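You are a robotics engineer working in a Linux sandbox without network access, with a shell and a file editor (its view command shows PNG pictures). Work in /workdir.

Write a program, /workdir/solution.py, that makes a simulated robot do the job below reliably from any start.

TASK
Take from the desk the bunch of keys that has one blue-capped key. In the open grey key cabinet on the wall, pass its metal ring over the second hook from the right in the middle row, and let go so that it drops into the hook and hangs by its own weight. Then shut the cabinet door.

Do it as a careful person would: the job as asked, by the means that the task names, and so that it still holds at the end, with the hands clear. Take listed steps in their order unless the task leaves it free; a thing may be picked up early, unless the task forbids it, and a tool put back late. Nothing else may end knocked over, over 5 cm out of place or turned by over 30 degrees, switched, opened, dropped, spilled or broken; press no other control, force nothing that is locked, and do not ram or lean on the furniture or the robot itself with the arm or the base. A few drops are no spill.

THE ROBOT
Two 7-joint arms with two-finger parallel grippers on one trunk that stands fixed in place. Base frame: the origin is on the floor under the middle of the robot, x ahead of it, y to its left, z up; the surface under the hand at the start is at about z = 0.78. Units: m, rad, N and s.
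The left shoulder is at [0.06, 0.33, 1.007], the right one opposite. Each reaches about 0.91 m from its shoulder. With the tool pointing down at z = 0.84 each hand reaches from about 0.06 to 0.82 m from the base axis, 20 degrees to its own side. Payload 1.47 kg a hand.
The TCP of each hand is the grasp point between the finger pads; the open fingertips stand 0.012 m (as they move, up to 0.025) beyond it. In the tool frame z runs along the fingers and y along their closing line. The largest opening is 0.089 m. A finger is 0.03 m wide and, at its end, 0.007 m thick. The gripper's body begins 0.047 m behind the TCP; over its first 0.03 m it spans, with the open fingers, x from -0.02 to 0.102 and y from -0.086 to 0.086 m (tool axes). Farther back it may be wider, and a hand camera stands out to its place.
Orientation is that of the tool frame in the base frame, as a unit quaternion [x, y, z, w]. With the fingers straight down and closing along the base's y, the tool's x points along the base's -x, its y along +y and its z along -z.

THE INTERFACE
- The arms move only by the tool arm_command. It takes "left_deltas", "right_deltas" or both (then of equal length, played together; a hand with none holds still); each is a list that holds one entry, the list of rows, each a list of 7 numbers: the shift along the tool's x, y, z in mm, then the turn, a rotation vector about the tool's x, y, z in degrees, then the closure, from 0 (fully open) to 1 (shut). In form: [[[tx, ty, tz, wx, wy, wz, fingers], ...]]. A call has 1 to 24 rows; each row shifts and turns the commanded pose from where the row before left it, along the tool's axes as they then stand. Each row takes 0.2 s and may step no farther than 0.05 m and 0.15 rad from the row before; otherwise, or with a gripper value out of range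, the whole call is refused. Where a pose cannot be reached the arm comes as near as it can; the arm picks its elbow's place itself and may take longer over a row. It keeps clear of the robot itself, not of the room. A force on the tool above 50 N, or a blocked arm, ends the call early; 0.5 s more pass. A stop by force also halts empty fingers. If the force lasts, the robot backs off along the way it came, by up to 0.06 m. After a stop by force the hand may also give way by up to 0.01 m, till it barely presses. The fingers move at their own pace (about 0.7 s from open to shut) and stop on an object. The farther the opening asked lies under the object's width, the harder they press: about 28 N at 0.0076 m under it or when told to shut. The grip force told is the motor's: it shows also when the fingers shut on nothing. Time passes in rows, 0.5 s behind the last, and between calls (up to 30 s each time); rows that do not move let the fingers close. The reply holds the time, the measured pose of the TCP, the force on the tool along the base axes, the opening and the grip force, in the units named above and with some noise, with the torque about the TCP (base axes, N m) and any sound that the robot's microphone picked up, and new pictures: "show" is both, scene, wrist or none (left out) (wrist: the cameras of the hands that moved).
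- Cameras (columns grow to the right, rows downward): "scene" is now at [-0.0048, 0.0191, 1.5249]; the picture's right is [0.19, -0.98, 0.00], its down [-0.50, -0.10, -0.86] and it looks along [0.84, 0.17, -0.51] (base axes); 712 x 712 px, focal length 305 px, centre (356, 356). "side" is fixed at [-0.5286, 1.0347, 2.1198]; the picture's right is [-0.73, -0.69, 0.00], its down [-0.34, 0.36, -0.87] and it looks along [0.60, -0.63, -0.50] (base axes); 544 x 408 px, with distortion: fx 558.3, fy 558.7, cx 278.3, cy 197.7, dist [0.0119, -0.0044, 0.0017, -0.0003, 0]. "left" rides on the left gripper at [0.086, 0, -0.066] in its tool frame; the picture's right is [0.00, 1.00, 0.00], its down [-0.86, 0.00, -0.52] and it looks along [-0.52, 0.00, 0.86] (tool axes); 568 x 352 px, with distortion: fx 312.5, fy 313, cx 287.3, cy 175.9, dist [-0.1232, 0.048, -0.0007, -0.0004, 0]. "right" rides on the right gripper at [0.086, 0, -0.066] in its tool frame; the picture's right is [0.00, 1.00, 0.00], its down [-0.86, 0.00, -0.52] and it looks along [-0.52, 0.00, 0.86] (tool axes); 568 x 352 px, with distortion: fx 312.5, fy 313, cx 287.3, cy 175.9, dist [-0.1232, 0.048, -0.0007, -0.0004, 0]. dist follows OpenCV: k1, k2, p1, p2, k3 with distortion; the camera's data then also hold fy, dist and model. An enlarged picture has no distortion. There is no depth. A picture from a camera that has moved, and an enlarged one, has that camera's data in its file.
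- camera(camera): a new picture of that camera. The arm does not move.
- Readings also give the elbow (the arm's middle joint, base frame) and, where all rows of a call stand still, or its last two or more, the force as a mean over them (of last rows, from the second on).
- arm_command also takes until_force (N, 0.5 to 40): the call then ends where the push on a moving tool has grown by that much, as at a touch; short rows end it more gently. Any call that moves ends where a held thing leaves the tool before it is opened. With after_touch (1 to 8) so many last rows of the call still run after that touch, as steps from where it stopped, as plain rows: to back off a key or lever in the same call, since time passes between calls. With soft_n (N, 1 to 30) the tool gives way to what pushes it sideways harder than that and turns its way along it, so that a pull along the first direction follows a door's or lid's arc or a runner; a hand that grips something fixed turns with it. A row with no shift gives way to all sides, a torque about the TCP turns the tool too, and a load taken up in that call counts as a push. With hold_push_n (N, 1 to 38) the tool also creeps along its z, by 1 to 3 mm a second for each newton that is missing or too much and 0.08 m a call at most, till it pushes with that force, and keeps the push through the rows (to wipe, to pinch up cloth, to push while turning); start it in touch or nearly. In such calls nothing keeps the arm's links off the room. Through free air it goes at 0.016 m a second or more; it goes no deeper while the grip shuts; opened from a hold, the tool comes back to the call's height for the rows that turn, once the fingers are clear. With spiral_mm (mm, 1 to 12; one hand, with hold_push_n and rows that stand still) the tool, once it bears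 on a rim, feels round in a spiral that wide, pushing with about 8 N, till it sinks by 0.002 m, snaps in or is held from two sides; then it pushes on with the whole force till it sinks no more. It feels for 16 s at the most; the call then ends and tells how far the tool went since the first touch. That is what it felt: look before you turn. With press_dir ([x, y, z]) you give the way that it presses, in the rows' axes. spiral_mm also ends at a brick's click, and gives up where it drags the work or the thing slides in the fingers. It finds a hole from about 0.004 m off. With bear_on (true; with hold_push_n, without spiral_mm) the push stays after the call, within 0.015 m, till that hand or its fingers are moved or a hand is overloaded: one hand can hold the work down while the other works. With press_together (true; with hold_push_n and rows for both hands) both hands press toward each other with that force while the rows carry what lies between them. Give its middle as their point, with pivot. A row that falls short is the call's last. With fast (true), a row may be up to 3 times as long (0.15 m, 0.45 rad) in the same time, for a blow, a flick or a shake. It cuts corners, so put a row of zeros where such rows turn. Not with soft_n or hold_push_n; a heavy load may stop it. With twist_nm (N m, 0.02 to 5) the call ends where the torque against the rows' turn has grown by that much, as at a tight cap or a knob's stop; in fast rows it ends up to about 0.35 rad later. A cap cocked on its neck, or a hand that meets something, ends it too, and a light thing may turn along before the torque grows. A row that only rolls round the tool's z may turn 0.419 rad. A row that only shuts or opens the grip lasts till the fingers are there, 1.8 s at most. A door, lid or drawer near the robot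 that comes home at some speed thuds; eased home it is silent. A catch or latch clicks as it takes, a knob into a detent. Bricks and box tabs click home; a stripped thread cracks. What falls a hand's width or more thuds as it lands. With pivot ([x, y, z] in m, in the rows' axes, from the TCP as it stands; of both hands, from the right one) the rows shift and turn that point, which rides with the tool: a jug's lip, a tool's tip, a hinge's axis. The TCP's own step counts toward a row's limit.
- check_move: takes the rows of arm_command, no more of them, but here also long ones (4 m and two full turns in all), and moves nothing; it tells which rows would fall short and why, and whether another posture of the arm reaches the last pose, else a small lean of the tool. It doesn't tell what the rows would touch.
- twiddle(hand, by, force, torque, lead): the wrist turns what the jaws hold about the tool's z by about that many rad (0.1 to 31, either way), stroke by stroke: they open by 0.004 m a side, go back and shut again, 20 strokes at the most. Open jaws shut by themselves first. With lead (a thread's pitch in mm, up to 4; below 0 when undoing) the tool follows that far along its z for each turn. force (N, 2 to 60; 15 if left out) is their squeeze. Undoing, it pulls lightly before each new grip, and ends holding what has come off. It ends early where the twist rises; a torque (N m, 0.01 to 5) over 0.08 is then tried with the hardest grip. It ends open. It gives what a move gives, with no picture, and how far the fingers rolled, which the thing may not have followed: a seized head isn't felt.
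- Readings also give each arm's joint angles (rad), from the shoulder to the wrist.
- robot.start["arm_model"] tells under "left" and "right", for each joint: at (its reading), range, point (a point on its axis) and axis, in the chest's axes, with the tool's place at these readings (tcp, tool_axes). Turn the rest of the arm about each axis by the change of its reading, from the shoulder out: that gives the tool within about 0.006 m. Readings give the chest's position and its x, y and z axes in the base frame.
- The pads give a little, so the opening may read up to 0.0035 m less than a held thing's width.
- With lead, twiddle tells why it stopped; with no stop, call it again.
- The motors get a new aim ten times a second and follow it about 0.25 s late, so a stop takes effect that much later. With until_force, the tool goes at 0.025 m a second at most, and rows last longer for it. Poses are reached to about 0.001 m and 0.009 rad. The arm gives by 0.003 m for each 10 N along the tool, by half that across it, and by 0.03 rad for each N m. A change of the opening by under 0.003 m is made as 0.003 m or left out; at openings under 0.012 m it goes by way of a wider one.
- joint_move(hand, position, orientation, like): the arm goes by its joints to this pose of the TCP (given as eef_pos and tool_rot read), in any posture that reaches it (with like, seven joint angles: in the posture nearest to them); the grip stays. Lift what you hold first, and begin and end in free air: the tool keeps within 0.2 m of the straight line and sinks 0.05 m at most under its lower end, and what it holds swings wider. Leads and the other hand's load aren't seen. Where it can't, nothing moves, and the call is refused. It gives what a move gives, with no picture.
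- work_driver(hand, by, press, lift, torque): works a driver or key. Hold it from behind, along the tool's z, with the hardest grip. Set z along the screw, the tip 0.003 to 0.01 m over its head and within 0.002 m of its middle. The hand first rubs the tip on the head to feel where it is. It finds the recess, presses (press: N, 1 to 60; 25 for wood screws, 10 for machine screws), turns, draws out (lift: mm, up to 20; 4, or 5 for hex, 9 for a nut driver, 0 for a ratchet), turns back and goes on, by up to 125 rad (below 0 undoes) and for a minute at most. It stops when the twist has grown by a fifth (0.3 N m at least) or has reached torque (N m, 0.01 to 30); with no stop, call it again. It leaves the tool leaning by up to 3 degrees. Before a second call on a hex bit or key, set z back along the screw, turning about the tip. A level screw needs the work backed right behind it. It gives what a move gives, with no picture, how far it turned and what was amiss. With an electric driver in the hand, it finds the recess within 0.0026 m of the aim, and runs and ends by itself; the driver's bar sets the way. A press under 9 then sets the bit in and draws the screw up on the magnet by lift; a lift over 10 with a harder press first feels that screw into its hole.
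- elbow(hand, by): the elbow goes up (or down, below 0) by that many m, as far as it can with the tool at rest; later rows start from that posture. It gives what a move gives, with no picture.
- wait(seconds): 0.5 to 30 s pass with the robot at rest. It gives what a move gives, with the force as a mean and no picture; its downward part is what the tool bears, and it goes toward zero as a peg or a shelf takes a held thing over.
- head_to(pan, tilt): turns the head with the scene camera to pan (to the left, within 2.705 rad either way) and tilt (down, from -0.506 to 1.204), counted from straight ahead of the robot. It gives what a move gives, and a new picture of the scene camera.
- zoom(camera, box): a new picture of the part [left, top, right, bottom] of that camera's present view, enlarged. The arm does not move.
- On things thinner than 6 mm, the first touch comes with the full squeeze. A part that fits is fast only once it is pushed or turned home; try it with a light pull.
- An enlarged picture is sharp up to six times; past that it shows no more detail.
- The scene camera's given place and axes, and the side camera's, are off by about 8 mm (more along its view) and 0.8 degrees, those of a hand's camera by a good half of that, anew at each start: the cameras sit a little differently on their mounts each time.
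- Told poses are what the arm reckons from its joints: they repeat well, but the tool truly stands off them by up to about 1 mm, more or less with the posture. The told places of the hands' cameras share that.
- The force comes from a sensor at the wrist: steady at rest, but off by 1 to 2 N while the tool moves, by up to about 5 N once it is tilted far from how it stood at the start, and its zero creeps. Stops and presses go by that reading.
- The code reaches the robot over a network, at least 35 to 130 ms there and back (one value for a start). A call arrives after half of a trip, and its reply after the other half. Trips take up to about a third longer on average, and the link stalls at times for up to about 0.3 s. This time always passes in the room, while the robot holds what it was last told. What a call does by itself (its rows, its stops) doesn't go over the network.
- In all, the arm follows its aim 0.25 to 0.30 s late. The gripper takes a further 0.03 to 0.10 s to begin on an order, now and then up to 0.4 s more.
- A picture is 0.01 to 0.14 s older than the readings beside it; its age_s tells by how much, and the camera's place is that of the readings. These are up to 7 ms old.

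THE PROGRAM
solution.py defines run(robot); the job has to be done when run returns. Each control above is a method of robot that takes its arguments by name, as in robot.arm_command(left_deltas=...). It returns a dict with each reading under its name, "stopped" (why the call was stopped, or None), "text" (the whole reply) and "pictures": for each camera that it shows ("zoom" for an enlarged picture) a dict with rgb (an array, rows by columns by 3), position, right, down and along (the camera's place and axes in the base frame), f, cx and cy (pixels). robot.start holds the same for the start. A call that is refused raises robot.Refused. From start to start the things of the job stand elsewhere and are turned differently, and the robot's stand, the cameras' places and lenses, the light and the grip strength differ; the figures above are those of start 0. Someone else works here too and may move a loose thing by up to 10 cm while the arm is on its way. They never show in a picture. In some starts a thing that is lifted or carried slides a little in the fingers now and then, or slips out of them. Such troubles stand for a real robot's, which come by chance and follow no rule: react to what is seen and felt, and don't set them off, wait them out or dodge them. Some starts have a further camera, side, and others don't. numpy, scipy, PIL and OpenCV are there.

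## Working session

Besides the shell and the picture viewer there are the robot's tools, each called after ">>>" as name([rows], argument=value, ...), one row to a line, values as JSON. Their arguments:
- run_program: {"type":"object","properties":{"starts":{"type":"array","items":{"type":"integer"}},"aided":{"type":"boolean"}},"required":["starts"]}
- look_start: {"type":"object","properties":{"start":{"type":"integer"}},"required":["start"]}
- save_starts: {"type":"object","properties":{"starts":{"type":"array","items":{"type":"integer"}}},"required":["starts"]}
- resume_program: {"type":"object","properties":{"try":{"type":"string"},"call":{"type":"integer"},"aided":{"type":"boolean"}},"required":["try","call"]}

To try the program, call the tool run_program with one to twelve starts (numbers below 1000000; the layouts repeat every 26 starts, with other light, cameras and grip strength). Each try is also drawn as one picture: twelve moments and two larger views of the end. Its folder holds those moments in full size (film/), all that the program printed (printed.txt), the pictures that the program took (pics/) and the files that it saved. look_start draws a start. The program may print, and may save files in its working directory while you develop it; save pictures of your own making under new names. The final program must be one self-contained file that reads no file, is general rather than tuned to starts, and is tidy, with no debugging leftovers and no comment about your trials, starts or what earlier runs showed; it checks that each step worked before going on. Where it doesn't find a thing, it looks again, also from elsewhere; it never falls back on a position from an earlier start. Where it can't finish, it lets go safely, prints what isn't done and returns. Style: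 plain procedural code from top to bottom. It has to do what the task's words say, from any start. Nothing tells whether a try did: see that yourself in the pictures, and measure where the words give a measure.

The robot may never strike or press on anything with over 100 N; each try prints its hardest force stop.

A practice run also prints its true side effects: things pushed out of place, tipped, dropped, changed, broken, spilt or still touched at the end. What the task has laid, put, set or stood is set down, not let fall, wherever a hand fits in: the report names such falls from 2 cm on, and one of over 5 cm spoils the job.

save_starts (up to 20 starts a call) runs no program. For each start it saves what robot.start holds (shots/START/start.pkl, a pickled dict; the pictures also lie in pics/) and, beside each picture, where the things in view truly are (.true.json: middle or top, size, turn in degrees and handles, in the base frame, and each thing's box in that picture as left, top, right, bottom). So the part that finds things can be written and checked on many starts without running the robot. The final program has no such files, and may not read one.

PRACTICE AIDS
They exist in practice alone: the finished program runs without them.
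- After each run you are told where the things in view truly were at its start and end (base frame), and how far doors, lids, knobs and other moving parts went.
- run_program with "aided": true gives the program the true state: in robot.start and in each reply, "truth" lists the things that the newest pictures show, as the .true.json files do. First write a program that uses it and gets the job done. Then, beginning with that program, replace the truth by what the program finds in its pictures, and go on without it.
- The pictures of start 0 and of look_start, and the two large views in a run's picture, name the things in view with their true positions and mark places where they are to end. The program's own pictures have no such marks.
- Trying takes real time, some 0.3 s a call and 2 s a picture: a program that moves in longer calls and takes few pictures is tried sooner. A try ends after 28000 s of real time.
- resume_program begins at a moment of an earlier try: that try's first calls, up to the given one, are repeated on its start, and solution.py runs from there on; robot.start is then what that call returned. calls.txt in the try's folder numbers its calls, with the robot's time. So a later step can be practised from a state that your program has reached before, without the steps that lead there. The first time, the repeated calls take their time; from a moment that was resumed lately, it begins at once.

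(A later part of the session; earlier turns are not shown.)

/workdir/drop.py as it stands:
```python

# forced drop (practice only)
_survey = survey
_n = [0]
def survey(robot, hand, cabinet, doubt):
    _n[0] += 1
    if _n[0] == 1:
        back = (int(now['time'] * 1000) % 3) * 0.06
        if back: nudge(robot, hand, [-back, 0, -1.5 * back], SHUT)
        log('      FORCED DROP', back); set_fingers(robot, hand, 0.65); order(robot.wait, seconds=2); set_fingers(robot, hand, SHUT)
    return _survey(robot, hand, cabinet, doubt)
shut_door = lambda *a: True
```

```bash
cd /workdir && wc -l main.py main_v12.py tail.py drop.py && cat main.py
```

```text
  834 main.py
  741 main_v12.py
   57 tail.py
   12 drop.py
 1644 total
"""Hang the bunch with the blue-capped key on its hook in the key cabinet and shut the door.

Things are found by fitting their outlines to the edges in the pictures. A pose is a pair
(place, turn) in the base frame. Outlines are written in mm, everything else is in m and rad.

Cabinet frame: origin at the wanted hook, x into the wall, z up.
Keys frame: origin under the middle of the ring, x along the middle blade, z out of the upper face.
"""
import cv2
import numpy as np
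from numpy.linalg import norm
from scipy.optimize import least_squares
from scipy.spatial.transform import Rotation

DESK = 0.78
LEVELS = DESK + np.array([0, 0.035, 0.08])  # the desk, and tops of things that stand on it
SIDE = {"left": 1, "right": -1}
OTHER = {"left": "right", "right": "left"}
SPAN = 0.089                                # the largest opening
NARROW, SHUT = 0.83, 1.0                    # closures: just clear of a blade, and gripping
TIP = 0.025                                 # nearly shut fingertips stand this far beyond the TCP
GRIP = np.array([0.0518, 0, TIP])           # the TCP on the middle blade, in the keys frame
FACING = np.diag([-1.0, 1, -1])             # the tool's axes there: its camera is over the ring
BULGES = np.array([(0.102, 0.03, -0.047), (0.102, -0.03, -0.047), (0, 0.07, -0.047), (0, -0.07, -0.047)])  # tool frame
RING = np.array([0, 0, 0.004])              # middle of the ring, in the keys frame
HANGING = np.array([[0.0, 0, -1], [0, -1, 0], [-1, 0, 0]])  # hanging keys, in the cabinet frame
HINGE = np.array([-0.056, 0.202, -0.008])   # middle of the door's axis, in the cabinet frame

# Postures that keep clear of the joints' limits; the first joint is counted from the wrist's bearing.
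WRIST_DOWN = [-0.9, 0.0, 0.9, 2.6, 0.0, 0.9]
WRIST_UP = [-0.9, 0.1, 0.9, 2.6, 0.0, -1.0]
WRIST_STRAIGHT = [-1.5, -0.4, 1.3, 1.8, 0.0, -0.2]
AT_DOOR = {"left": [0.0, -0.3, 0.0, 2.2, 1.2, 1.3], "right": [-1.0, 0.5, 1.0, 2.0, -0.4, 1.0]}

now = {}            # the latest readings
camera_error = {}   # for each hand, how far its camera is off its told place, in tool axes
obstacles = []      # the wall, the case and the open door as boxes: middle, axes and half sizes


# Geometry

def about_z(angles):
    return Rotation.from_rotvec(np.multiply.outer(angles, [0, 0, 1])).as_matrix()


def about_y(angles):
    return Rotation.from_rotvec(np.multiply.outer(angles, [0, 1, 0])).as_matrix()


def bearing(vector):
    return np.arctan2(vector[1], vector[0])


def aim(yaw, dip):
    """Tool axes with the camera on top and the fingers toward yaw, dip below the level."""
    return about_z(yaw) @ about_y(dip) @ np.array([[0.0, 0, 1], [0, -1, 0], [1, 0, 0]])


def around(place, extent, pitch):
    """A grid of places."""
    axes = [p * np.arange(-round(e / p), round(e / p) + 1) for e, p in np.broadcast(extent, np.ones(3) * pitch)]
    return place + np.stack(np.meshgrid(*axes), -1).reshape(-1, 3)


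# Outlines

def outline(corners, spacing, radius=0.0):
    """Rows of point, tangent and sideways shift along a line, or along both sides of a wire."""
    corners = np.asarray(corners, float)
    along = np.r_[0, np.cumsum(norm(np.diff(corners, axis=0), axis=1))]
    count = max(1, round(along[-1] / spacing))
    at = (np.arange(count) + 0.5) * along[-1] / count
    points, ahead = (np.column_stack([np.interp(s, along, c) for c in corners.T]) for s in (at, at + 0.01))
    sides = (-radius, radius) if radius else (0.0,)
    return np.vstack([np.column_stack([points, (ahead - points) * 100, np.full(count, s)]) for s in sides]) / 1000


def arc(x, y, radius, first, last):
    angles = np.radians(np.linspace(first, last, 25))
    return list(zip(x + radius * np.cos(angles), y + radius * np.sin(angles)))


def on_key(key, points):
    """Points on the upper (1), middle (0) or lower (-1) key of the fan, in the keys frame."""
    return np.array([(x, y, 4.2 + 2.2 * key) for x, y in points]) @ about_z(np.radians(31.5 * key)).T


def keys_outline():
    head = (arc(10, -7.2, 4, 180, 270) + arc(24.2, -7.2, 4, 270, 360)
            + arc(24.2, 7.2, 4, 0, 90) + arc(10, 7.2, 4, 90, 180))
    blade = [(32, 4.3), (54, 4.3), (56.5, 2), (56.5, -1), (53, -3.6), (32, -4.2)]
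    parts = [outline(on_key(0, arc(0, 0, 12.5, 75, 300)), 1.2, 0.65),
             outline(on_key(1, head + head[:1]), 1.2), outline(on_key(1, arc(13.2, 0, 3.7, 0, 360)), 2),
             outline(on_key(0, head[10:50]), 1.5), outline(on_key(-1, head[:50]), 1.2)]
    for key in (1, 0, -1):
        parts += [outline(on_key(key, blade), 1.5), outline(on_key(key, [(32, 1), (54, 1)]), 3, 0.6)]
    return np.vstack(parts)


def case_outline():
    left, right, top, bottom, board = 202.5, -97.5, 171, -189.6, 11
    parts = [outline([(-37, left - b, top - b), (-37, right + b, top - b),
                      (-37, right + b, bottom + b), (-37, left - b, bottom + b)], 7) for b in (0, board)]
    parts.append(outline([(17.4, right + board, 0), (17.4, right + board, bottom + board),
                          (17.4, left - board, bottom + board)], 7))
    rails = [outline([(12.5, left - 14, row + z), (12.5, right + 14, row + z)], 7)
             for row in (110, 0, -110) for z in (7, 27)]
    return np.vstack(parts + rails)


def hooks_outline():
    hook = np.array([(13, 0, 18), (8, 0, 17), (8, 0, 2), (5, 0, -1.5), (-5, 0, -0.8), (-13.3, 0, 7.1)])
    return np.vstack([outline(hook + [0, 52.5 * column, row], 3 if row else 1.5, 1.5)
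                      for row in (110, 0, -110) for column in range(-1, 4)])


def fingers_outline(opening):
    lines = [[(13.9, 3.3, 25.1), (13.9, 7, 25.1)], [(13.9, 7.3, 24), (13.9, 7.5, 8)],
             [(9.8, 9.3, 11.3), (9.8, 13, 11.3)], [(9.8, 13.4, 10), (9.8, 13.5, -10)],
             [(11, 0.3, 23), (-12, 0, 23)], [(-13, 0, 20), (-13, 0, 0)]]
    return np.vstack([outline((np.array(line) + [0, opening * 500, 0]) * [1, side, 1], spacing)
                      for line, spacing in zip(lines, (0.25, 1.5, 0.25, 1.5, 2, 2)) for side in (1, -1)])


KEYS = keys_outline()
CAPS = np.array([on_key(1, [(22, -6), (24, 0), (22, 6), (16, 8), (16, -8)]),
                 on_key(-1, [(10, -7), (13, -8), (16, -8), (19, -8.5), (22, -9)])]) / 1000
STEEL = np.vstack([on_key(key, [(36, -2), (42, -2), (48, -2)]) for key in (1, -1)]) / 1000
CASE = case_outline()
CABINET = np.vstack([CASE, hooks_outline()])
DOOR_OUTSIDE, DOOR_INSIDE = (outline([(x, -20, 180), (x, -300, 180), (x, -300, -180), (x, -20, -180)], 8)
                             for x in (1, 17))


# Pictures

def project(pic, points):
    """Column, row and depth of points."""
    d = points - pic["position"]
    depth = np.maximum(d @ pic["along"], 1e-3)
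    x, y = d @ pic["right"] / depth, d @ pic["down"] / depth
    if pic.get("dist") is not None:
        k1, k2, p1, p2, k3 = pic["dist"]
        r2 = np.minimum(x * x + y * y, 2.0)
        gain = 1 + r2 * (k1 + r2 * (k2 + r2 * k3))
        x, y = (x * gain + 2 * p1 * x * y + p2 * (r2 + 2 * x * x),
                y * gain + 2 * p2 * x * y + p1 * (r2 + 2 * y * y))
    return pic["cx"] + pic["f"] * x, pic["cy"] + pic.get("fy", pic["f"]) * y, depth


def on_level(pic, u, v, height):
    """The place at this height that a pixel shows."""
    lens = np.array([[pic["f"], 0, pic["cx"]], [0, pic.get("fy", pic["f"]), pic["cy"]], [0, 0, 1]])
    x, y = cv2.undistortPoints(np.array([[[u, v]]], float), lens, pic.get("dist")).ravel()
    ray = x * pic["right"] + y * pic["down"] + pic["along"]
    return pic["position"] + ray * (height - pic["position"][2]) / min(ray[2], -1e-3)


def in_view(pic, u, v):
    """The share of these pixels that lie in the picture."""
    rows, columns = pic["rgb"].shape[:2]
    return np.mean((u > 0) & (u < columns) & (v > 0) & (v < rows))


def sample(image, u, v):
    u, v = (np.clip(np.atleast_2d(a), -9, 9999).astype(np.float32) for a in (u, v))
    return cv2.remap(image, u, v, cv2.INTER_LINEAR)


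def blueness(pic, blur):
    red, green, blue = np.log(cv2.GaussianBlur(pic["rgb"].astype(np.float32), (0, 0), blur) + 15).transpose(2, 0, 1)
    return blue - np.maximum(red, green)


def edge_field(pic):
    """Edge strength against its surroundings, as a vector at twice the edge's angle."""
    image = cv2.GaussianBlur(np.log(pic["rgb"].astype(np.float32) + 20), (0, 0), 0.8)
    gx, gy = (cv2.Sobel(image, cv2.CV_32F, *order) / 8 for order in ((1, 0), (0, 1)))
    size = np.sqrt((gx * gx + gy * gy).mean(2)) + 1e-6
    scale = size * (1.5 * cv2.GaussianBlur(size, (0, 0), 2.5) + 0.02)
    return np.dstack([(gx * gx - gy * gy).mean(2) / scale, 2 * (gx * gy).mean(2) / scale])


def edges(pic, model, places, turns):
    """Pixels and normals of an outline, for each of some poses."""
    back = np.swapaxes(turns, -1, -2)
    points = places[..., None, :] + model[:, :3] @ back
    u, v, depth = project(pic, points)
    u2, v2, _ = project(pic, points + model[:, 3:6] @ back)
    length = np.hypot(u2 - u, v2 - v) + 1e-9
    nu, nv = (v - v2) / length, (u2 - u) / length
    shift = model[:, 6] * pic["f"] / depth
    return u + nu * shift, v + nv * shift, nu, nv


def support(field, u, v, nu, nv):
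    found = sample(field, u, v)
    return found[..., 0] * (nu * nu - nv * nv) + found[..., 1] * 2 * nu * nv


def refine(pic, field, model, place, turn, spread):
    """Draw an outline onto the edges near it. spread is the doubt in its shift and turn, in its own axes."""
    step, probes = np.zeros(6), np.vstack([np.zeros(6), 0.01 * np.eye(6)])
    for reach in [*np.geomspace(5, 1, 16), 1, 1, 1]:
        moves = (step + probes) * spread
        places, turns = place + moves[:, :3] @ turn.T, turn @ Rotation.from_rotvec(moves[:, 3:]).as_matrix()
        u, v, nu, nv = edges(pic, model, places, turns)
        slope = 100 * ((u[1:] - u[0]) * nu[0] + (v[1:] - v[0]) * nv[0])
        across = np.linspace(-2.5, 2.5, 31)[:, None] * reach
        pull = np.maximum(support(field, u[0] + across * nu[0], v[0] + across * nv[0], nu[0], nv[0]), 0) ** 2
        pull *= np.exp(-0.5 * (across / reach) ** 2)
        offset = (pull * across).sum(0) / (pull.sum(0) + 1e-9)
        weighted = slope * pull.max(0) / (pull.max(0) + 0.3) / (2 * reach) ** 2
        step += np.linalg.solve(weighted @ slope.T + np.eye(6), weighted @ offset - step)
    shown = max(in_view(pic, u[0], v[0]), 0.4)
    return support(field, u[0], v[0], nu[0], nv[0]).mean() / shown, places[0], turns[0]


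def match(pic, model, places, turns, spread, least):
    """The pose that fits best, starting from every place with every turn; None if it scores under least."""
    field = edge_field(pic)
    coarse, sparse = cv2.GaussianBlur(field, (0, 0), 2), model[::max(1, len(model) // 150)]
    places, turns = np.repeat(places, len(turns), axis=0), np.tile(turns, (len(places), 1, 1))
    scores = np.concatenate([support(coarse, *edges(pic, sparse, places[i:i + 999], turns[i:i + 999])).mean(1)
                             for i in range(0, len(places), 999)])
    fits = [refine(pic, field, model, places[i], turns[i], np.array(spread)) for i in np.argsort(-scores)[:10]]
    score, place, turn = max(fits, key=lambda fit: fit[0])
    return (place, turn) if score > least else None


def match_keys(pic, places, turns, tilt=0.06):
    return match(pic, KEYS, places, turns, [0.005, 0.005, 0.008, tilt, tilt, 0.1], 0.4)


def blue_capped(pic, keys):
    """Whether one of the two caps, the upper or the lower, is bluer than the other and than the steel."""
    blue = blueness(pic, 0.6)
    upper, lower, steel = (np.median(sample(blue, *project(pic, keys[0] + points @ keys[1].T)[:2]))
                           for points in (*CAPS, STEEL))
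    return max(upper, lower) > steel + 0.1 and abs(upper - lower) > 0.14


def spot_keys(pic, heights):
    """Try the bluest spots of a picture for the bunch, lying at one of these heights."""
    blue, turns = blueness(pic, 1.5), about_z(np.radians(np.arange(0, 360, 6)))
    for _ in range(5):
        v, u = np.unravel_index(blue.argmax(), blue.shape)
        spots = [on_level(pic, u, v, height) for height in heights]
        keys = match_keys(pic, np.vstack([around(spot, [0.03, 0.03, 0], 0.003) for spot in spots]), turns, 0.15)
        if keys and in_view(pic, *edges(pic, KEYS, *keys)[:2]) > 0.93 and blue_capped(pic, keys):
            return keys
        cv2.circle(blue, (int(u), int(v)), int(0.03 * pic["f"] / min(project(pic, spots[0])[2], 1.5)), -9, -1)
    return None


# The robot

def order(control, **arguments):
    reply = control(**arguments)
    now.update(reply)
    now["clicked"] = now.get("clicked") or "click" in reply["text"]
    return reply


def picture(reply, camera):
    return {name: np.asarray(value) if isinstance(value, (list, tuple)) else value
            for name, value in reply["pictures"][camera].items()}


def pose(hand):
    return np.array(now[hand + "_eef_pos"]), Rotation.from_quat(now[hand + "_tool_rot"]).as_matrix()


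def holding(hand):
    return now[hand + "_width"] > 0.003 and now[hand + "_grasp_force"] > 5


def shoulder(hand):
    return np.array(now["chest position"]) + now["arm_model"][hand]["point"][0]


def arm_at(hand, joints):
    """The places of the joints and of the TCP, and the tool's axes, at these joint angles."""
    model = now["arm_model"][hand]
    points, turn = np.vstack([model["point"], model["tcp"]]), np.array(model["tool_axes"]).T
    swings = Rotation.from_rotvec(np.array(model["axis"]) * (joints - model["at"])[:, None]).as_matrix()
    for k in range(6, -1, -1):
        points[k + 1:] = points[k] + (points[k + 1:] - points[k]) @ swings[k].T
        turn = swings[k] @ turn
    return points + now["chest position"], turn


def clearance(points):
    """How far these points keep from the obstacles."""
    return min(norm(np.maximum(abs((points - middle) @ axes) - half, 0), axis=1).min()
               for middle, axes, half in obstacles)


def posture(hand, place, turn, like):
    """Joint angles for a pose, near to a liked posture and off the joints' limits."""
    low, high = np.array(now["arm_model"][hand]["range"]).T + [[0.2], [-0.2]]
    liked = np.array(like)
    liked[0] -= SIDE[hand] * bearing(place - 0.25 * turn[:, 2] - shoulder(hand))

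    def misfit(joints):
        points, got_turn = arm_at(hand, joints)
        return np.r_[3 * (points[-1] - place), Rotation.from_matrix(got_turn @ turn.T).as_rotvec(),
                     0.003 * (joints[:6] - liked)]

    fits = [least_squares(misfit, np.clip(np.r_[liked, roll], low + 0.01, high - 0.01), bounds=(low, high))
            for roll in (-2, 0, 2)]
    return min(fits, key=lambda fit: fit.cost).x


def glide(robot, hand, poses, grip, step=0.035, **options):
    """Go straight from pose to pose. Tells whether the last one was reached without a stop."""
    place, turn = pose(hand)
    rows = []
    for goal, facing in poses:
        spin = Rotation.from_matrix(turn.T @ facing).as_rotvec()
        count = int(max(norm(goal - place) / step, norm(spin) / 0.12)) + 1
< truncated lines 328-510 >
...all(in_safe_reach(hand, *over_keys(keys, 0.025, height)) for height in (0, 0.11))


def pinch(robot, hand, keys):
    """Set the fingertips down on both sides of the blade and shut them. Returns where the keys lay, or None."""
    if not glide(robot, hand, [over_keys(keys, 0, 0.022)], NARROW, until_force=5):
        return None
    keys = match_keys(hand_view(robot, hand), around(keys[0], [0.012, 0.012, 0.006], 0.002), keys[1][None])
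    if keys is None:
        return None
    glide(robot, hand, [over_keys(keys, 0, 0.012)], NARROW, until_force=5)
    glide(robot, hand, [over_keys(keys, 0, -0.005)], NARROW, 0.0015, until_force=3)
    seen = keys_in_hand(hand_view(robot, hand), hand)
    place, turn = pose(hand)
    if seen is None or any(abs(turn.T @ (seen[0] + seen[1] @ GRIP - place)) > [0.005, 0.003, 0.005]):
        return None
    nudge(robot, hand, -0.0003 * turn[:, 2], NARROW)
    set_fingers(robot, hand, SHUT)
    if not 0.006 < now[hand + "_width"] < 0.011:
        set_fingers(robot, hand, NARROW)
        return None
    return keys


def pick_up(robot, hand, keys):
    """Lift the bunch by its middle blade, looking anew at each height. Returns where the keys lay, or None."""
    travel(robot, hand, [0.32, 0.1 * SIDE[hand], 1.05])
    for _ in range(6):
        place, turn = over_keys(keys, 0.025, 0.11)
        if not (can_pinch(hand, keys) and swing(robot, hand, place, turn, NARROW)):
            return None
        level = DESK if keys[0][2] < DESK + 0.015 else keys[0][2]
        keys = spot_keys(hand_view(robot, hand), [level])
        if keys is None:
            nudge(robot, hand, 0.06 * turn[:, 0] + [0, 0, 0.08], NARROW)
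            keys = spot_keys(hand_view(robot, hand), [level])
        if keys is None:
            return None
        above = over_keys(keys, 0, 0.09)
        if norm((above[0] - place)[:2]) > 0.07 or above[1][:, 0] @ turn[:, 0] < np.cos(0.2):
            continue
        glide(robot, hand, [above], NARROW)
        gripped = pinch(robot, hand, keys)
        if gripped:
            place, turn = pose(hand)
            glide(robot, hand, [(place + [0, 0, height], turn) for height in (0.008, 0.025, 0.1)], SHUT, 0.04)
            if holding(hand):
                return gripped
        glide(robot, hand, [over_keys(keys, 0, 0.11)], NARROW)
        if not gripped:
            break
    return None


def put_down(robot, hand, keys):
    """Lay the held keys down in this pose."""
    swing(robot, hand, *over_keys(keys, 0, 0.11), SHUT)
    if holding(hand):
        glide(robot, hand, [over_keys(keys, 0, -0.005)], SHUT, 0.004, until_force=3)
        set_fingers(robot, hand, NARROW)
        nudge(robot, hand, [0, 0, 0.11], NARROW)


def straddle(keys, turn):
    """The middle and the width of the bunch along the closing line through its heads."""
    heads, axes = keys[0] + keys[1] @ [0.01, 0, 0], about_z(bearing(turn[:, 2]))
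    ahead, across, _ = ((keys[0] + KEYS[:, :3] @ keys[1].T - heads) @ axes).T
    across = across[abs(ahead) < 0.012]
    return heads + axes[:, 1] * (across.min() + across.max()) / 2, np.ptp(across)


def tips_at(place, turn, opening=0.0):
    """The pose of a leaning tool with its fingertips' lower corners here. The tips draw back as they open."""
    return place - turn @ [-0.013, 0, TIP - 0.013 * (opening / SPAN) ** 2], turn


def way_in(cabinet, keys, turn):
    """Poses from the front of the desk, over what stands on it, to above the keys and down to them."""
    there = tips_at(straddle(keys, turn)[0], turn)[0]
    above = there - turn[:, 2] * 0.12 / abs(turn[2, 2])
    front = above + cabinet[1][:, 0] * ((on_desk(cabinet, -0.45, 0) - above) @ cabinet[1][:, 0])
    return [(place, turn) for place in (*np.linspace(front, above, 4), there)]


def clasp(robot, hand, keys, turn):
    """Set the leaning fingertips down on both sides of the whole bunch and shut them along the ground."""
    middle, width = straddle(keys, turn)
    wide = min(width + 0.015, SPAN)
    if not glide(robot, hand, [tips_at(middle + [0, 0, 0.06], turn, wide)], 1 - wide / SPAN, until_force=4):
        return
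    glide(robot, hand, [tips_at(middle + [0, 0, -0.02], turn, wide)], 1 - wide / SPAN, 0.0035, until_force=3)
    ground = middle + pose(hand)[0] - tips_at(middle, turn, wide)[0]
    if ground[2] > middle[2] + 0.008:
        return
    for opening in np.arange(wide - 0.015, 0.01, -0.008):
        glide(robot, hand, [tips_at(ground + [0, 0, 0.0005], turn, opening)] * 2, 1 - opening / SPAN)
        if holding(hand):
            set_fingers(robot, hand, SHUT)
            return


def fetch(robot, cabinet, keys, tried):
    """Try to move a bunch that lies badly to the free front of the desk, with a hand from that side.

    The narrowest grip comes first, then those least like the ones in tried. False if no way is left.
    """
    options = [(hand, aim(bearing(keys[0] - shoulder(hand)) + yaw, dip))
               for hand in SIDE if keys[0][1] * SIDE[hand] > -0.05
               for dip in (1.15, 0.65) for yaw in np.linspace(-1.4, 1.4, 9)]
    options.sort(key=lambda option: straddle(keys, option[1])[1] + 0.05 * option[1][2, 2]
                 + sum(0.1 * (option[1][:, 1] @ earlier[:, 1]) ** 4 for earlier in tried))
    for hand, turn in options:
        way = way_in(cabinet, keys, turn)
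        if all(in_safe_reach(hand, *stop) for stop in way[::-1]):
            break
    else:
        return False
    tried.append(turn)
    front, above = way[0], way[-2]
    travel(robot, hand, [0.26, front[0][1], 1.0])
    if swing(robot, hand, *front, NARROW) and glide(robot, hand, [above], NARROW, 0.02):
        keys = spot_keys(hand_view(robot, hand), LEVELS)
        if keys and in_safe_reach(hand, *way_in(cabinet, keys, turn)[-1]):
            clasp(robot, hand, keys, turn)
    width = now[hand + "_width"]
    grip = SHUT if holding(hand) else 1 - width / SPAN
    glide(robot, hand, [(pose(hand)[0] + [0, 0, 0.02], turn), above, front], grip, 0.02)
    if holding(hand):
        spot = on_desk(cabinet, -0.45, 0) * [1, 0, 1]
        turn = about_z(bearing(spot - shoulder(hand)) - bearing(turn[:, 2])) @ turn
        if glide(robot, hand, [tips_at(spot + [0, 0, 0.09], turn, width)], SHUT, 0.025):
            glide(robot, hand, [tips_at(spot + [0, 0, -0.005], turn, width)], SHUT, 0.004, until_force=3)
        set_fingers(robot, hand, 0.0)
        nudge(robot, hand, [0, 0, 0.12], 0.0)
    travel(robot, hand, [0.26, pose(hand)[0][1], 1.0])
    park(robot, hand)
    return True


def hanging_turn(hand, hook):
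    """Level tool axes, square to the wall as far as the reach allows."""
    line = hook - shoulder(hand)
    share, dip = (np.interp(norm(line), [0.92, 0.95], ends) for ends in ([0.55, 0.9], [0, -0.1]))
    return aim(share * bearing(line), dip)


def ring_at(cabinet, x, z, ring, turn):
    """The tool's pose that brings the ring's middle (given in the tool frame) to x, z in the cabinet frame."""
    return cabinet[0] + cabinet[1] @ [x, 0, z] - turn @ ring, turn


def survey(robot, hand, cabinet, doubt):
    """The cabinet's pose and the ring's middle in the tool frame, from one picture; None if either is amiss."""
    for _ in range(2):
        pic = hand_view(robot, hand)
        seen, keys = cabinet_from_hand(pic, cabinet, doubt), keys_in_hand(pic, hand)
        place, turn = pose(hand)
        if seen and keys and holding(hand) and keys[1][:, 0] @ turn[:, 0] < -np.cos(0.5):
            return seen, turn.T @ (keys[0] + keys[1] @ RING - place)
        if not holding(hand) or not nudge(robot, hand, [0, 0, 0.002], SHUT, until_force=3):
            break
    return None


def carry(robot, hand, cabinet):
    """Stand the keys upright in the fingers while they are low over the desk, then bring them before the hook.

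    Returns the cabinet's pose and the ring's middle as seen from there, or None.
    """
    low = np.array([cabinet[0][0] - 0.41, -0.03 * SIDE[hand], DESK + 0.24])
    turn = hanging_turn(hand, cabinet[0])
    if not (swing(robot, hand, low, aim(bearing(low - shoulder(hand)), 0.25), SHUT, WRIST_UP) and holding(hand)
            and swing(robot, hand, *ring_at(cabinet, -0.15, 0.05, FACING @ (RING - GRIP), turn), SHUT, WRIST_STRAIGHT)):
        return None
    seen = survey(robot, hand, cabinet, 0.04)
    if not seen or not glide(robot, hand, [ring_at(seen[0], -0.05, 0.008, seen[1], turn)], SHUT, 0.03):
        return None
    return survey(robot, hand, seen[0], 0.012)


def hang(robot, hand, cabinet, ring):
    """Pass the ring over the hook and let go. Tells whether the keys were then seen to hang."""
    turn = pose(hand)[1]
    for _ in range(4):
        glide(robot, hand, [ring_at(cabinet, -0.027, 0.005, ring, turn)], SHUT, 0.008)
        seen = survey(robot, hand, cabinet, 0.008)
        if not seen:
            break
        cabinet, ring = seen
        way = [ring_at(cabinet, x, z, ring, turn) for x, z in ((-0.022, 0.005), (-0.014, 0.005), (-0.005, -0.0025),
                                                               (-0.002, -0.0025))]
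        glide(robot, hand, way, SHUT, 0.003, until_force=4)
        if ring_on_hook(robot, hand, cabinet):
            set_fingers(robot, hand, NARROW)
            nudge(robot, hand, -0.065 * turn[:, 2], NARROW, 0.008)
            order(robot.wait, seconds=1)
            return keys_hang(hand_view(robot, hand), cabinet)
        glide(robot, hand, way[1::-1], SHUT, 0.003, until_force=8)
    return False


def ring_on_hook(robot, hand, cabinet):
    """See that the hook stands in the ring, feel that it bears the ring, and rise just clear of it."""
    seen = survey(robot, hand, cabinet, 0.008)
    if not seen:
        return False
    (hook, wall), ring = seen
    place, turn = pose(hand)
    x, y, z = wall.T @ (place + turn @ ring - hook)
    if not (-0.0085 < x < 0.006 and abs(y) < 0.006 and -0.011 < z < 0.005):
        return False
    nudge(robot, hand, [0, 0, -0.015 - z], SHUT, 0.001, until_force=2)
    felt = now["stopped"] and holding(hand)
    nudge(robot, hand, [0, 0, 0.003], SHUT)
    return felt


def keys_hang(pic, cabinet):
    hook, wall = cabinet
    seat = hook + wall @ [0.005, 0, -0.013]
    keys = match_keys(pic, around(seat, 0.012, 0.003), wall @ about_z(np.linspace(-0.5, 0.5, 5)) @ HANGING, 0.2)
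    return keys and blue_capped(pic, keys) and all(abs(keys[0] + keys[1] @ RING - seat) < [0.012, 0.008, 0.008])


def withdraw(robot, hand, cabinet):
    """Straight back from the cabinet, then to above the desk with the fingers down."""
    grip = SHUT if holding(hand) else NARROW
    place = on_desk(cabinet, -0.38, 0, 0.22)
    depth = (pose(hand)[0] - place) @ cabinet[1][:, 0]
    if pose(hand)[0][2] > cabinet[0][2] - 0.2 and depth > 0.21:
        nudge(robot, hand, (0.2 - depth) * cabinet[1][:, 0], grip)
    swing(robot, hand, place, aim(bearing(place - shoulder(hand)), np.pi / 2), grip)


def at_door(cabinet, angle, gap, turn):
    """The tool's pose with the fingertips this far off the door's outer face, under its knob."""
    hook, wall = cabinet
    return hook + wall @ (HINGE + about_z(-angle) @ [-gap, -0.26, -0.152]) - TIP * turn[:, 2], turn


def push_door(robot, hand, cabinet, first, last, turn):
    """Come up to the door's outer face and walk it from one angle to another."""
    place, _ = at_door(cabinet, first, 0.055, turn)
    set_fingers(robot, hand, SHUT)
    way = [at_door(cabinet, angle, 0.008, turn) for angle in np.linspace(first, last, int((first - last) / 0.08) + 2)]
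    return (swing(robot, hand, place + cabinet[1] @ [-0.07, 0.02, -0.06], turn, SHUT, AT_DOOR[hand])
            and glide(robot, hand, [(place, turn)], SHUT) and glide(robot, hand, way, SHUT, 0.012))


def press_home(robot, cabinet, turn):
    """Ease the door home and press until it stands firm in its place and the catch has taken."""
    for force in (6, 15, 25, 36):
        glide(robot, "right", [at_door(cabinet, 0, -0.015, turn)], SHUT, 0.003, until_force=force)
        gap = (at_door(cabinet, 0, 0, turn)[0] - pose("right")[0]) @ cabinet[1][:, 0]
        firm = now["stopped"] and gap < 0.008
        if firm and now["clicked"]:
            break
        nudge(robot, "right", -0.006 * cabinet[1][:, 0], SHUT)
    return firm


def shut_door(robot, cabinet, sighted):
    """The left hand swings the door most of the way, the right one closes it."""
    handover, wall = np.radians(28), cabinet[1]
    angle = door_angle(robot, sighted)
    for _ in range(5):
        home = False
        if angle > handover + 0.15:
            turn = wall @ aim(np.radians(-60), 0.2)
            push_door(robot, "left", cabinet, angle, handover, turn)
            nudge(robot, "left", -0.09 * turn[:, 2], SHUT)
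            park(robot, "left")
        else:
            turn = wall @ aim(np.radians(5), 0.2)
            now["clicked"] = False
            if push_door(robot, "right", cabinet, max(angle, 0.12), 0.12, turn):
                home = press_home(robot, cabinet, turn)
            nudge(robot, "right", -0.15 * wall[:, 0], SHUT)
            park(robot, "right")
        angle = door_angle(robot, sighted)
        if home and angle < 0.08:
            return True
    return False


def run(robot):
    now.clear()
    camera_error.clear()
    now.update(robot.start)

    sighted = find_cabinet(robot)
    if sighted is None:
        print("Not done: the key cabinet was not found, so nothing was moved.")
        return
    cabinet = upright(sighted)
    reach = {hand: norm(cabinet[0] - shoulder(hand)) for hand in SIDE}
    hand = "right" if reach["right"] < max(0.935, reach["left"] + 0.015) else "left"
    park(robot, OTHER[hand])
    note_obstacles(cabinet, door_angle(robot, sighted))

    hung, misses, tried = False, 0, []
    for _ in range(20):
        keys = find_keys(robot, hand, cabinet)
        if keys is None:
            break
        if misses == 3 or not can_pinch(hand, keys):
            if len(tried) == 6 or not fetch(robot, cabinet, keys, tried):
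                break
            misses = min(misses, 2)
            continue
        keys = pick_up(robot, hand, keys)
        seen = keys and carry(robot, hand, cabinet)
        if seen:
            cabinet, ring = seen
            hung = hang(robot, hand, cabinet, ring)
        withdraw(robot, hand, cabinet)
        if holding(hand):
            put_down(robot, hand, keys)
        park(robot, hand)
        if seen and not hung:
            hung = keys_hang(close_view(robot, head_view(robot, sighted[0]), sighted[0], 0.14), sighted)
        misses = 0 if keys else misses + 1
        if hung:
            break

    if not hung:
        print("Not done: the keys do not hang on their hook, so the cabinet door was not shut either.")
    elif not shut_door(robot, cabinet, sighted):
        print("Not done: the keys hang on their hook, but the cabinet door is not shut.")
    else:
        print("Done: the keys hang on their hook and the cabinet door is shut.")
```

```bash
cd /workdir && cat tail.py drop.py summ.py lg.py; ls runs | tail -20
```

```text
# ---- practice only ----
import time as _t, builtins as _b
def log(*a):
    with open('log.txt', 'a') as f: _b.print(*a, file=f)
np.set_printoptions(precision=1, suppress=True, linewidth=200)
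_order, _match, _refine = order, match, refine
_best = [0]
_truth = {}
def order(control, **a):
    try:
        r = _order(control, **a)
    except Exception as e:
        log('REFUSED', control.__name__, str(e)[:200]); raise
    for t in r.get('truth', []) or []:
        if 'bunch' in t['name']: _truth.setdefault('keys', {})[t['name']] = t
        if t['name'] == 'key cabinet door': _truth['door'] = t['now']
        if t['name'] == 'middle fourth key hook': _truth['H'] = np.array(t['top'])
    h = a.get('hand') or ('left' if 'left_deltas' in a else 'right' if 'right_deltas' in a else None)
    import sys
    f = sys._getframe(1); names = []
    while f and f.f_code.co_name != 'run' and len(names) < 4: names.append(f.f_code.co_name); f = f.f_back
    _truth['n'] = _truth.get('n', 0) + 1
    if h:
        heard = [l for l in r['text'].split('\n') if l.startswith('heard') or 'short' in l or 'reach' in l]
        log(f"{_truth['n']:3d} {r['time']:6.1f} {'<'.join(names)} {h[0]}", r[h + '_eef_pos'], 'F', r[h + '_contact_force'], 'w', r[h + '_width'], 'g', r[h + '_grasp_force'], 'q', np.round(r[h + '_joint angles'], 1), (r['stopped'] or '')[8:90], *[x[:150] for x in heard])
    return r
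def refine(*a):
    r = _refine(*a); _best[0] = max(_best[0], r[0]); return r
def match(pic, model, places, turns, spread, least):
    _best[0] = -1; t = _t.time()
    r = _match(pic, model, places, turns, spread, least)
    name = 'KEYS' if model is KEYS else 'CASE' if model is CASE else 'CAB' if model is CABINET else 'FINGERS'
    s = f"      [{_truth.get('n')}] {name} {_best[0]:.2f}/{least} {_t.time()-t:.1f}s"
    if r:
        s += f" {r[0]*1000} rot {np.degrees(Rotation.from_matrix(r[1]).as_rotvec())}"
        if name in ('CASE', 'CAB') and 'H' in _truth: s += f" ERR {(r[0]-_truth['H'])*1000}"
        if name == 'DOOR': s += f" true {_truth.get('door')}"
        if name == 'KEYS':
            c = r[0] + r[1] @ [0.0218, 0, 0.0035]
            for k in _truth.get('keys', {}).values():
                if norm(c - k['centre']) < 0.06: s += f" ERR {(c-k['centre'])*1000}"
            for h in SIDE:
                p, R = pose(h)
                if norm(p - r[0]) < 0.075: s += f" inhand {R.T@(r[0]+r[1]@GRIP-p)*1000} {np.degrees(Rotation.from_matrix((R@FACING).T@r[1]).as_rotvec())}"
    log(s)
    return r
_door = door_angle
def door_angle(robot, s):
    a = _door(robot, s); log('      DOOR', round(np.degrees(a), 1), 'true', _truth.get('door')); return a
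_run = run
def run(robot):
    for t in robot.start.get('truth', []) or []:
        if t['name'] == 'middle fourth key hook': _truth['H'] = np.array(t['top'])
    _run(robot)
    print('cal', {h: e * 1000 for h, e in camera_error.items()}, 'calls', _truth['n'], 'time', now['time'])

# forced drop (practice only)
_survey = survey
_n = [0]
def survey(robot, hand, cabinet, doubt):
    _n[0] += 1
    if _n[0] == 1:
        back = (int(now['time'] * 1000) % 3) * 0.06
        if back: nudge(robot, hand, [-back, 0, -1.5 * back], SHUT)
        log('      FORCED DROP', back); set_fingers(robot, hand, 0.65); order(robot.wait, seconds=2); set_fingers(robot, hand, SHUT)
    return _survey(robot, hand, cabinet, doubt)
shut_door = lambda *a: True
import sys,glob,re
for d in sorted(glob.glob(f'runs/{sys.argv[1]}*')):
    L=open(d+'/log.txt').read().split('\n')
    ev=[]
    for l in L:
        m=re.match(r'\s*(\d+)\s+[\d.]+ (\S+) [lr] \[(.*?)\]',l)
        if 'left the tool' in l: ev.append(f"DROP@{m.group(1)}:{m.group(2).split('<')[-1]}:z{float(m.group(3).split(',')[2]):.2f}")
        elif 'REFUSED' in l: ev.append('r')
        elif 'short' in l or 'reach' in l.replace('bring_in_reach',''): ev.append(f'SHORT@{m.group(1)}')
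        elif 'put_down' in l and 'set_fingers' in l: ev.append(f'PUT@{m.group(1)}')
        elif 'set_fingers<hang' in l: ev.append(f'REL@{m.group(1)}')
        elif 'DOOR' in l: ev.append('D'+l.split()[1])
        elif 'click' in l: ev.append('click')
        elif m and 'in row' in l and not re.search('pinch|ring_on_hook|press_home',l): ev.append(f'STOP@{m.group(1)}:{m.group(2)}')
        elif 'thud' in l: ev.append(f'thud@{m.group(1)}')
        elif re.search(r'\] (KEYS|CAB|CASE|FINGERS)',l) and 'rot' not in l:
            e='x'+l.split()[1][0]+l.split()[0]
            if e not in ev and sum(x[0]=='x' for x in ev)<8: ev.append(e)
    print(d[5:],' '.join(ev),'|',open(d+'/printed.txt').read().strip().split('\n')[0][:9])
import sys,re,glob
d=glob.glob(f'runs/{sys.argv[1]}')[0]
f=glob.glob(d+'/**/log.txt',recursive=True)[0]
a=int(sys.argv[2]) if len(sys.argv)>2 else 0; b=int(sys.argv[3]) if len(sys.argv)>3 else 9999
n=0
for l in open(f):
    m=re.match(r'\s*\[?(\d+)',l)
    if m: n=int(m.group(1))
    if not a<=n<=b: continue
    l=l.rstrip().replace('glide<','').replace('<genexpr><','').replace('the force on the tool changed by as much as was asked','TOUCH').replace('(right hand): ','').replace('(left hand): ','')
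    l=re.sub(r'; the.*','',l); l=re.sub(r'\s+',' ',l).replace('[ ','[')
    if len(sys.argv)<=4: l=re.sub(r' q \[.*?\]','',l)
    print(l[:220])
019_start12
019_start3
019_start5
019_start6
019_start7
019_start9
020_start5
021_start0
022_start10
023_start12
024_start26
024_start28
024_start29
024_start31
024_start32
024_start33
024_start34
024_start36
024_start37
024_start38
```

```bash
cd /workdir && sed -n 320,515p main.py
```

```text
        spin = Rotation.from_matrix(turn.T @ facing).as_rotvec()
        count = int(max(norm(goal - place) / step, norm(spin) / 0.12)) + 1
        for _ in range(count):
            rows.append(np.r_[turn.T @ (goal - place) / count * 1000, np.degrees(spin / count), grip].tolist())
            turn = turn @ Rotation.from_rotvec(spin / count).as_matrix()
        place = goal
    for first in range(0, len(rows), 24):
        if order(robot.arm_command, **{hand + "_deltas": [rows[first:first + 24]]}, **options)["stopped"]:
            return False
    return norm(pose(hand)[0] - place) < 0.008


def nudge(robot, hand, shift, grip, step=0.035, **options):
    place, turn = pose(hand)
    return glide(robot, hand, [(place + shift, turn)], grip, step, **options)


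def set_fingers(robot, hand, grip):
    order(robot.arm_command, **{hand + "_deltas": [[[0, 0, 0, 0, 0, 0, grip]] * 2]})


def in_safe_reach(hand, place, turn):
    """Whether the pose is reached with the forearm, the wrist and the gripper's body off the obstacles."""
    points = arm_at(hand, posture(hand, place, turn, WRIST_DOWN))[0]
    links = np.linspace(points[[3, 5]], points[[5, 6]], 9).reshape(-1, 3)
    return norm(points[-1] - place) < 0.004 and clearance(links) > 0.095 and clearance(place + BULGES @ turn.T) > 0.01


def by_joints(robot, hand, place, turn, joints):
    """Tells whether the arm found a way to the pose in this posture."""
    try:
        order(robot.joint_move, hand=hand, position=place.tolist(), like=joints.tolist(),
              orientation=Rotation.from_matrix(turn).as_quat().tolist())
    except robot.Refused:
        return False
    return True


def swing(robot, hand, place, turn, grip, like=WRIST_DOWN):
    """Go through free air to a pose and a good posture: in one go, else in stages, else by rows."""
    joints = posture(hand, place, turn, like)
    for stages_left in range(4, -1, -1):
        if by_joints(robot, hand, place, turn, joints):
            return not now["stopped"]
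        start, first = pose(hand)[0], np.array(now[hand + "_joint angles"])
        way = [(start + (place - start) * part, first + (joints - first) * part) for part in (0.2, 0.4, 0.6)]
        way = [(point, arm_at(hand, angles)[1], angles) for point, angles in way]
        if not stages_left or not any(by_joints(robot, hand, *stage) for stage in way[::-1]):
            return glide(robot, hand, [stage[:2] for stage in way] + [(place, turn)], grip)
        if now["stopped"]:
            return False


def travel(robot, hand, place, grip=NARROW):
    """Go to a place with the fingers down."""
    facing = aim(bearing(pose(hand)[1] @ [1, 0, 1]), np.pi / 2)
    return any(glide(robot, hand, [(np.array(place), facing)], grip) for _ in range(2))


def park(robot, hand):
    return travel(robot, hand, [0.26, 0.46 * SIDE[hand], 1.12])


def hand_view(robot, hand):
    """A picture from a hand. Its camera's true place is taken once from where the fingers show."""
    pic = picture(order(robot.camera, camera=hand), hand)
    place, turn = pose(hand)
    if hand not in camera_error and 0.012 < now[hand + "_width"] < 0.018:
        fingers = match(pic, fingers_outline(now[hand + "_width"]), around(place, 0.013, 0.001), turn[None],
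                        [0.004] * 3 + [0.001] * 3, 0.75)
        if fingers:
            camera_error[hand] = turn.T @ (fingers[0] - place)
    pic["position"] = pic["position"] - turn @ camera_error.get(hand, np.zeros(3))
    return pic


def head_view(robot, place):
    """A picture with the head turned toward a place."""
    line = place - now["chest position"] - [0, 0, 0.53]
    tilt = np.clip(np.arctan2(-line[2], norm(line[:2])), -0.5, 1.2)
    return picture(order(robot.head_to, pan=float(bearing(line)), tilt=float(tilt)), "scene")


def close_view(robot, pic, place, radius):
    """The part of the head's present view that shows this far around a place."""
    u, v, depth = project(pic, place)
    rows, columns = pic["rgb"].shape[:2]
    half = int(min(radius * pic["f"] / depth, rows / 2))
    u, v = int(np.clip(u, half, columns - half)), int(np.clip(v, half, rows - half))
    return picture(order(robot.zoom, camera="scene", box=[u - half, v - half, u + half, v + half]), "zoom")


# Finding things

def upright(found):
    return found and (found[0], about_z(bearing(found[1][:, 0])))


def on_desk(cabinet, x, y, height=0.0):
    """A place over the desk; x and y count from the hook, in the cabinet's axes."""
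    return cabinet[0] * [1, 1, 0] + cabinet[1] @ [x, y, DESK + height]


def find_cabinet(robot):
    for y in (0, 0.5, -0.5):
        middle = np.array([0.8, y, 1.38])
        pic = head_view(robot, middle)
        rough = match(pic, CASE, around(middle, [0.2, 0.32, 0.16], [0.025, 0.008, 0.008]),
                      about_z([-0.15, 0, 0.15]), [0.015, 0.012, 0.012, 0.02, 0.02, 0.06], 0.5)
        if rough:
            pic = close_view(robot, pic, rough[0] + [0, 0.05, 0], 0.26)
            cabinet = match(pic, CABINET, around(rough[0], [0.03, 0.012, 0.012], [0.01, 0.003, 0.003]), rough[1][None],
                            [0.012, 0.012, 0.012, 0.02, 0.02, 0.04], 0.45)
            if cabinet:
                return cabinet
    return None


def find_keys(robot, hand, cabinet):
    """Search the desk with the head, then from above with the hand; on things that stand on it, too."""
    patches = [on_desk(cabinet, x, y) for y in (-0.05, 0.25, -0.35) for x in (-0.45, -0.17)]
    for heights in (LEVELS[:1], LEVELS):
        for patch in patches:
            keys = spot_keys(close_view(robot, head_view(robot, patch), patch, 0.21), heights)
            if keys:
                return keys
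    travel(robot, hand, [0.32, 0.1 * SIDE[hand], 1.05])
    for x, y in ((-0.4, 0), (-0.25, 0), (-0.25, -0.2), (-0.4, -0.2), (-0.4, 0.15)):
        if swing(robot, hand, on_desk(cabinet, x, y, 0.2), cabinet[1] @ aim(0, 0.8), NARROW):
            keys = spot_keys(hand_view(robot, hand), LEVELS)
            if keys:
                return keys
    return None


def keys_in_hand(pic, hand):
    place, turn = pose(hand)
    turns = turn @ FACING @ about_y(np.linspace(-0.6, 0.6, 9))
    return match_keys(pic, around(place - turn @ FACING @ GRIP, 0.021, 0.003), turns, 0.12)


def cabinet_from_hand(pic, cabinet, doubt):
    return upright(match(pic, CABINET, around(cabinet[0], doubt, doubt / 10), cabinet[1][None],
                         [0.008, 0.008, 0.008, 0.015, 0.015, 0.02], 0.22))


def note_obstacles(cabinet, angle):
    hook, wall = cabinet
    door = wall @ about_z(-angle)
    obstacles[:] = [(hook + wall @ [0.53, 0, 0], wall, [0.5, 2, 2]),
                    (hook + wall @ [0, 0.0525, -0.009], wall, [0.037, 0.15, 0.18]),
                    (hook + wall @ HINGE + door @ [0.009, -0.15, 0], door, [0.009, 0.15, 0.18])]


def door_angle(robot, sighted):
    """The angle that best explains the door's edges and those of the case that it leaves in view."""
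    hook, wall = sighted
    pic = close_view(robot, head_view(robot, hook), hook + wall @ [-0.15, 0.15, 0], 0.36)
    field = edge_field(pic)
    behind = support(field, *edges(pic, CASE, hook, wall))[0] - 0.2
    fits = []
    for guess in np.radians(np.arange(0, 130, 3)):
        hinge, turn = hook + wall @ HINGE, wall @ about_z(-guess)
        model = np.vstack([DOOR_OUTSIDE, DOOR_INSIDE]) if (pic["position"] - hinge) @ turn[:, 0] > 0 else DOOR_OUTSIDE
        score, hinge, turn = refine(pic, field, model, hinge, turn, np.array([0.003, 0.003, 0.003, 0.008, 0.008, 0.03]))
        eye, points = (pic["position"] - hinge) @ turn, (hook + CASE[:, :3] @ wall.T - hinge) @ turn
        _, y, z = (eye + (points - eye) * eye[0] / (eye[0] - points[:, :1])).T
        hidden = (eye[0] * points[:, 0] < 0) & (abs(y + 0.15) < 0.155) & (abs(z) < 0.185)
        fits.append(((score - 0.2) * len(model) + behind[~hidden].sum(), -bearing(wall.T @ turn[:, 0])))
    return max(fits)[1]


# The steps

def over_keys(keys, ahead, height):
    """The tool's pose above the grip, moved ahead toward the ring. Keys that lie about flat count as flat."""
    place, turn = keys
    blade = place + turn @ (GRIP * [1, 1, 0])
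    if turn[2, 2] > np.cos(0.12):
        turn = about_z(bearing(turn[:, 0]))
    return blade + turn @ [-ahead, 0, TIP + height], turn @ FACING


def can_pinch(hand, keys):
    return all(in_safe_reach(hand, *over_keys(keys, 0.025, height)) for height in (0, 0.11))


def pinch(robot, hand, keys):
    """Set the fingertips down on both sides of the blade and shut them. Returns where the keys lay, or None."""
    if not glide(robot, hand, [over_keys(keys, 0, 0.022)], NARROW, until_force=5):
        return None
    keys = match_keys(hand_view(robot, hand), around(keys[0], [0.012, 0.012, 0.006], 0.002), keys[1][None])
    if keys is None:
        return None
    glide(robot, hand, [over_keys(keys, 0, 0.012)], NARROW, until_force=5)
    glide(robot, hand, [over_keys(keys, 0, -0.005)], NARROW, 0.0015, until_force=3)
```

```bash
cd /workdir && cp main.py main_v13.py && cat main.py tail.py drop.py > solution.py && python3 -c "import ast;ast.parse(open('solution.py').read())" && echo ok
```

```text
ok
```

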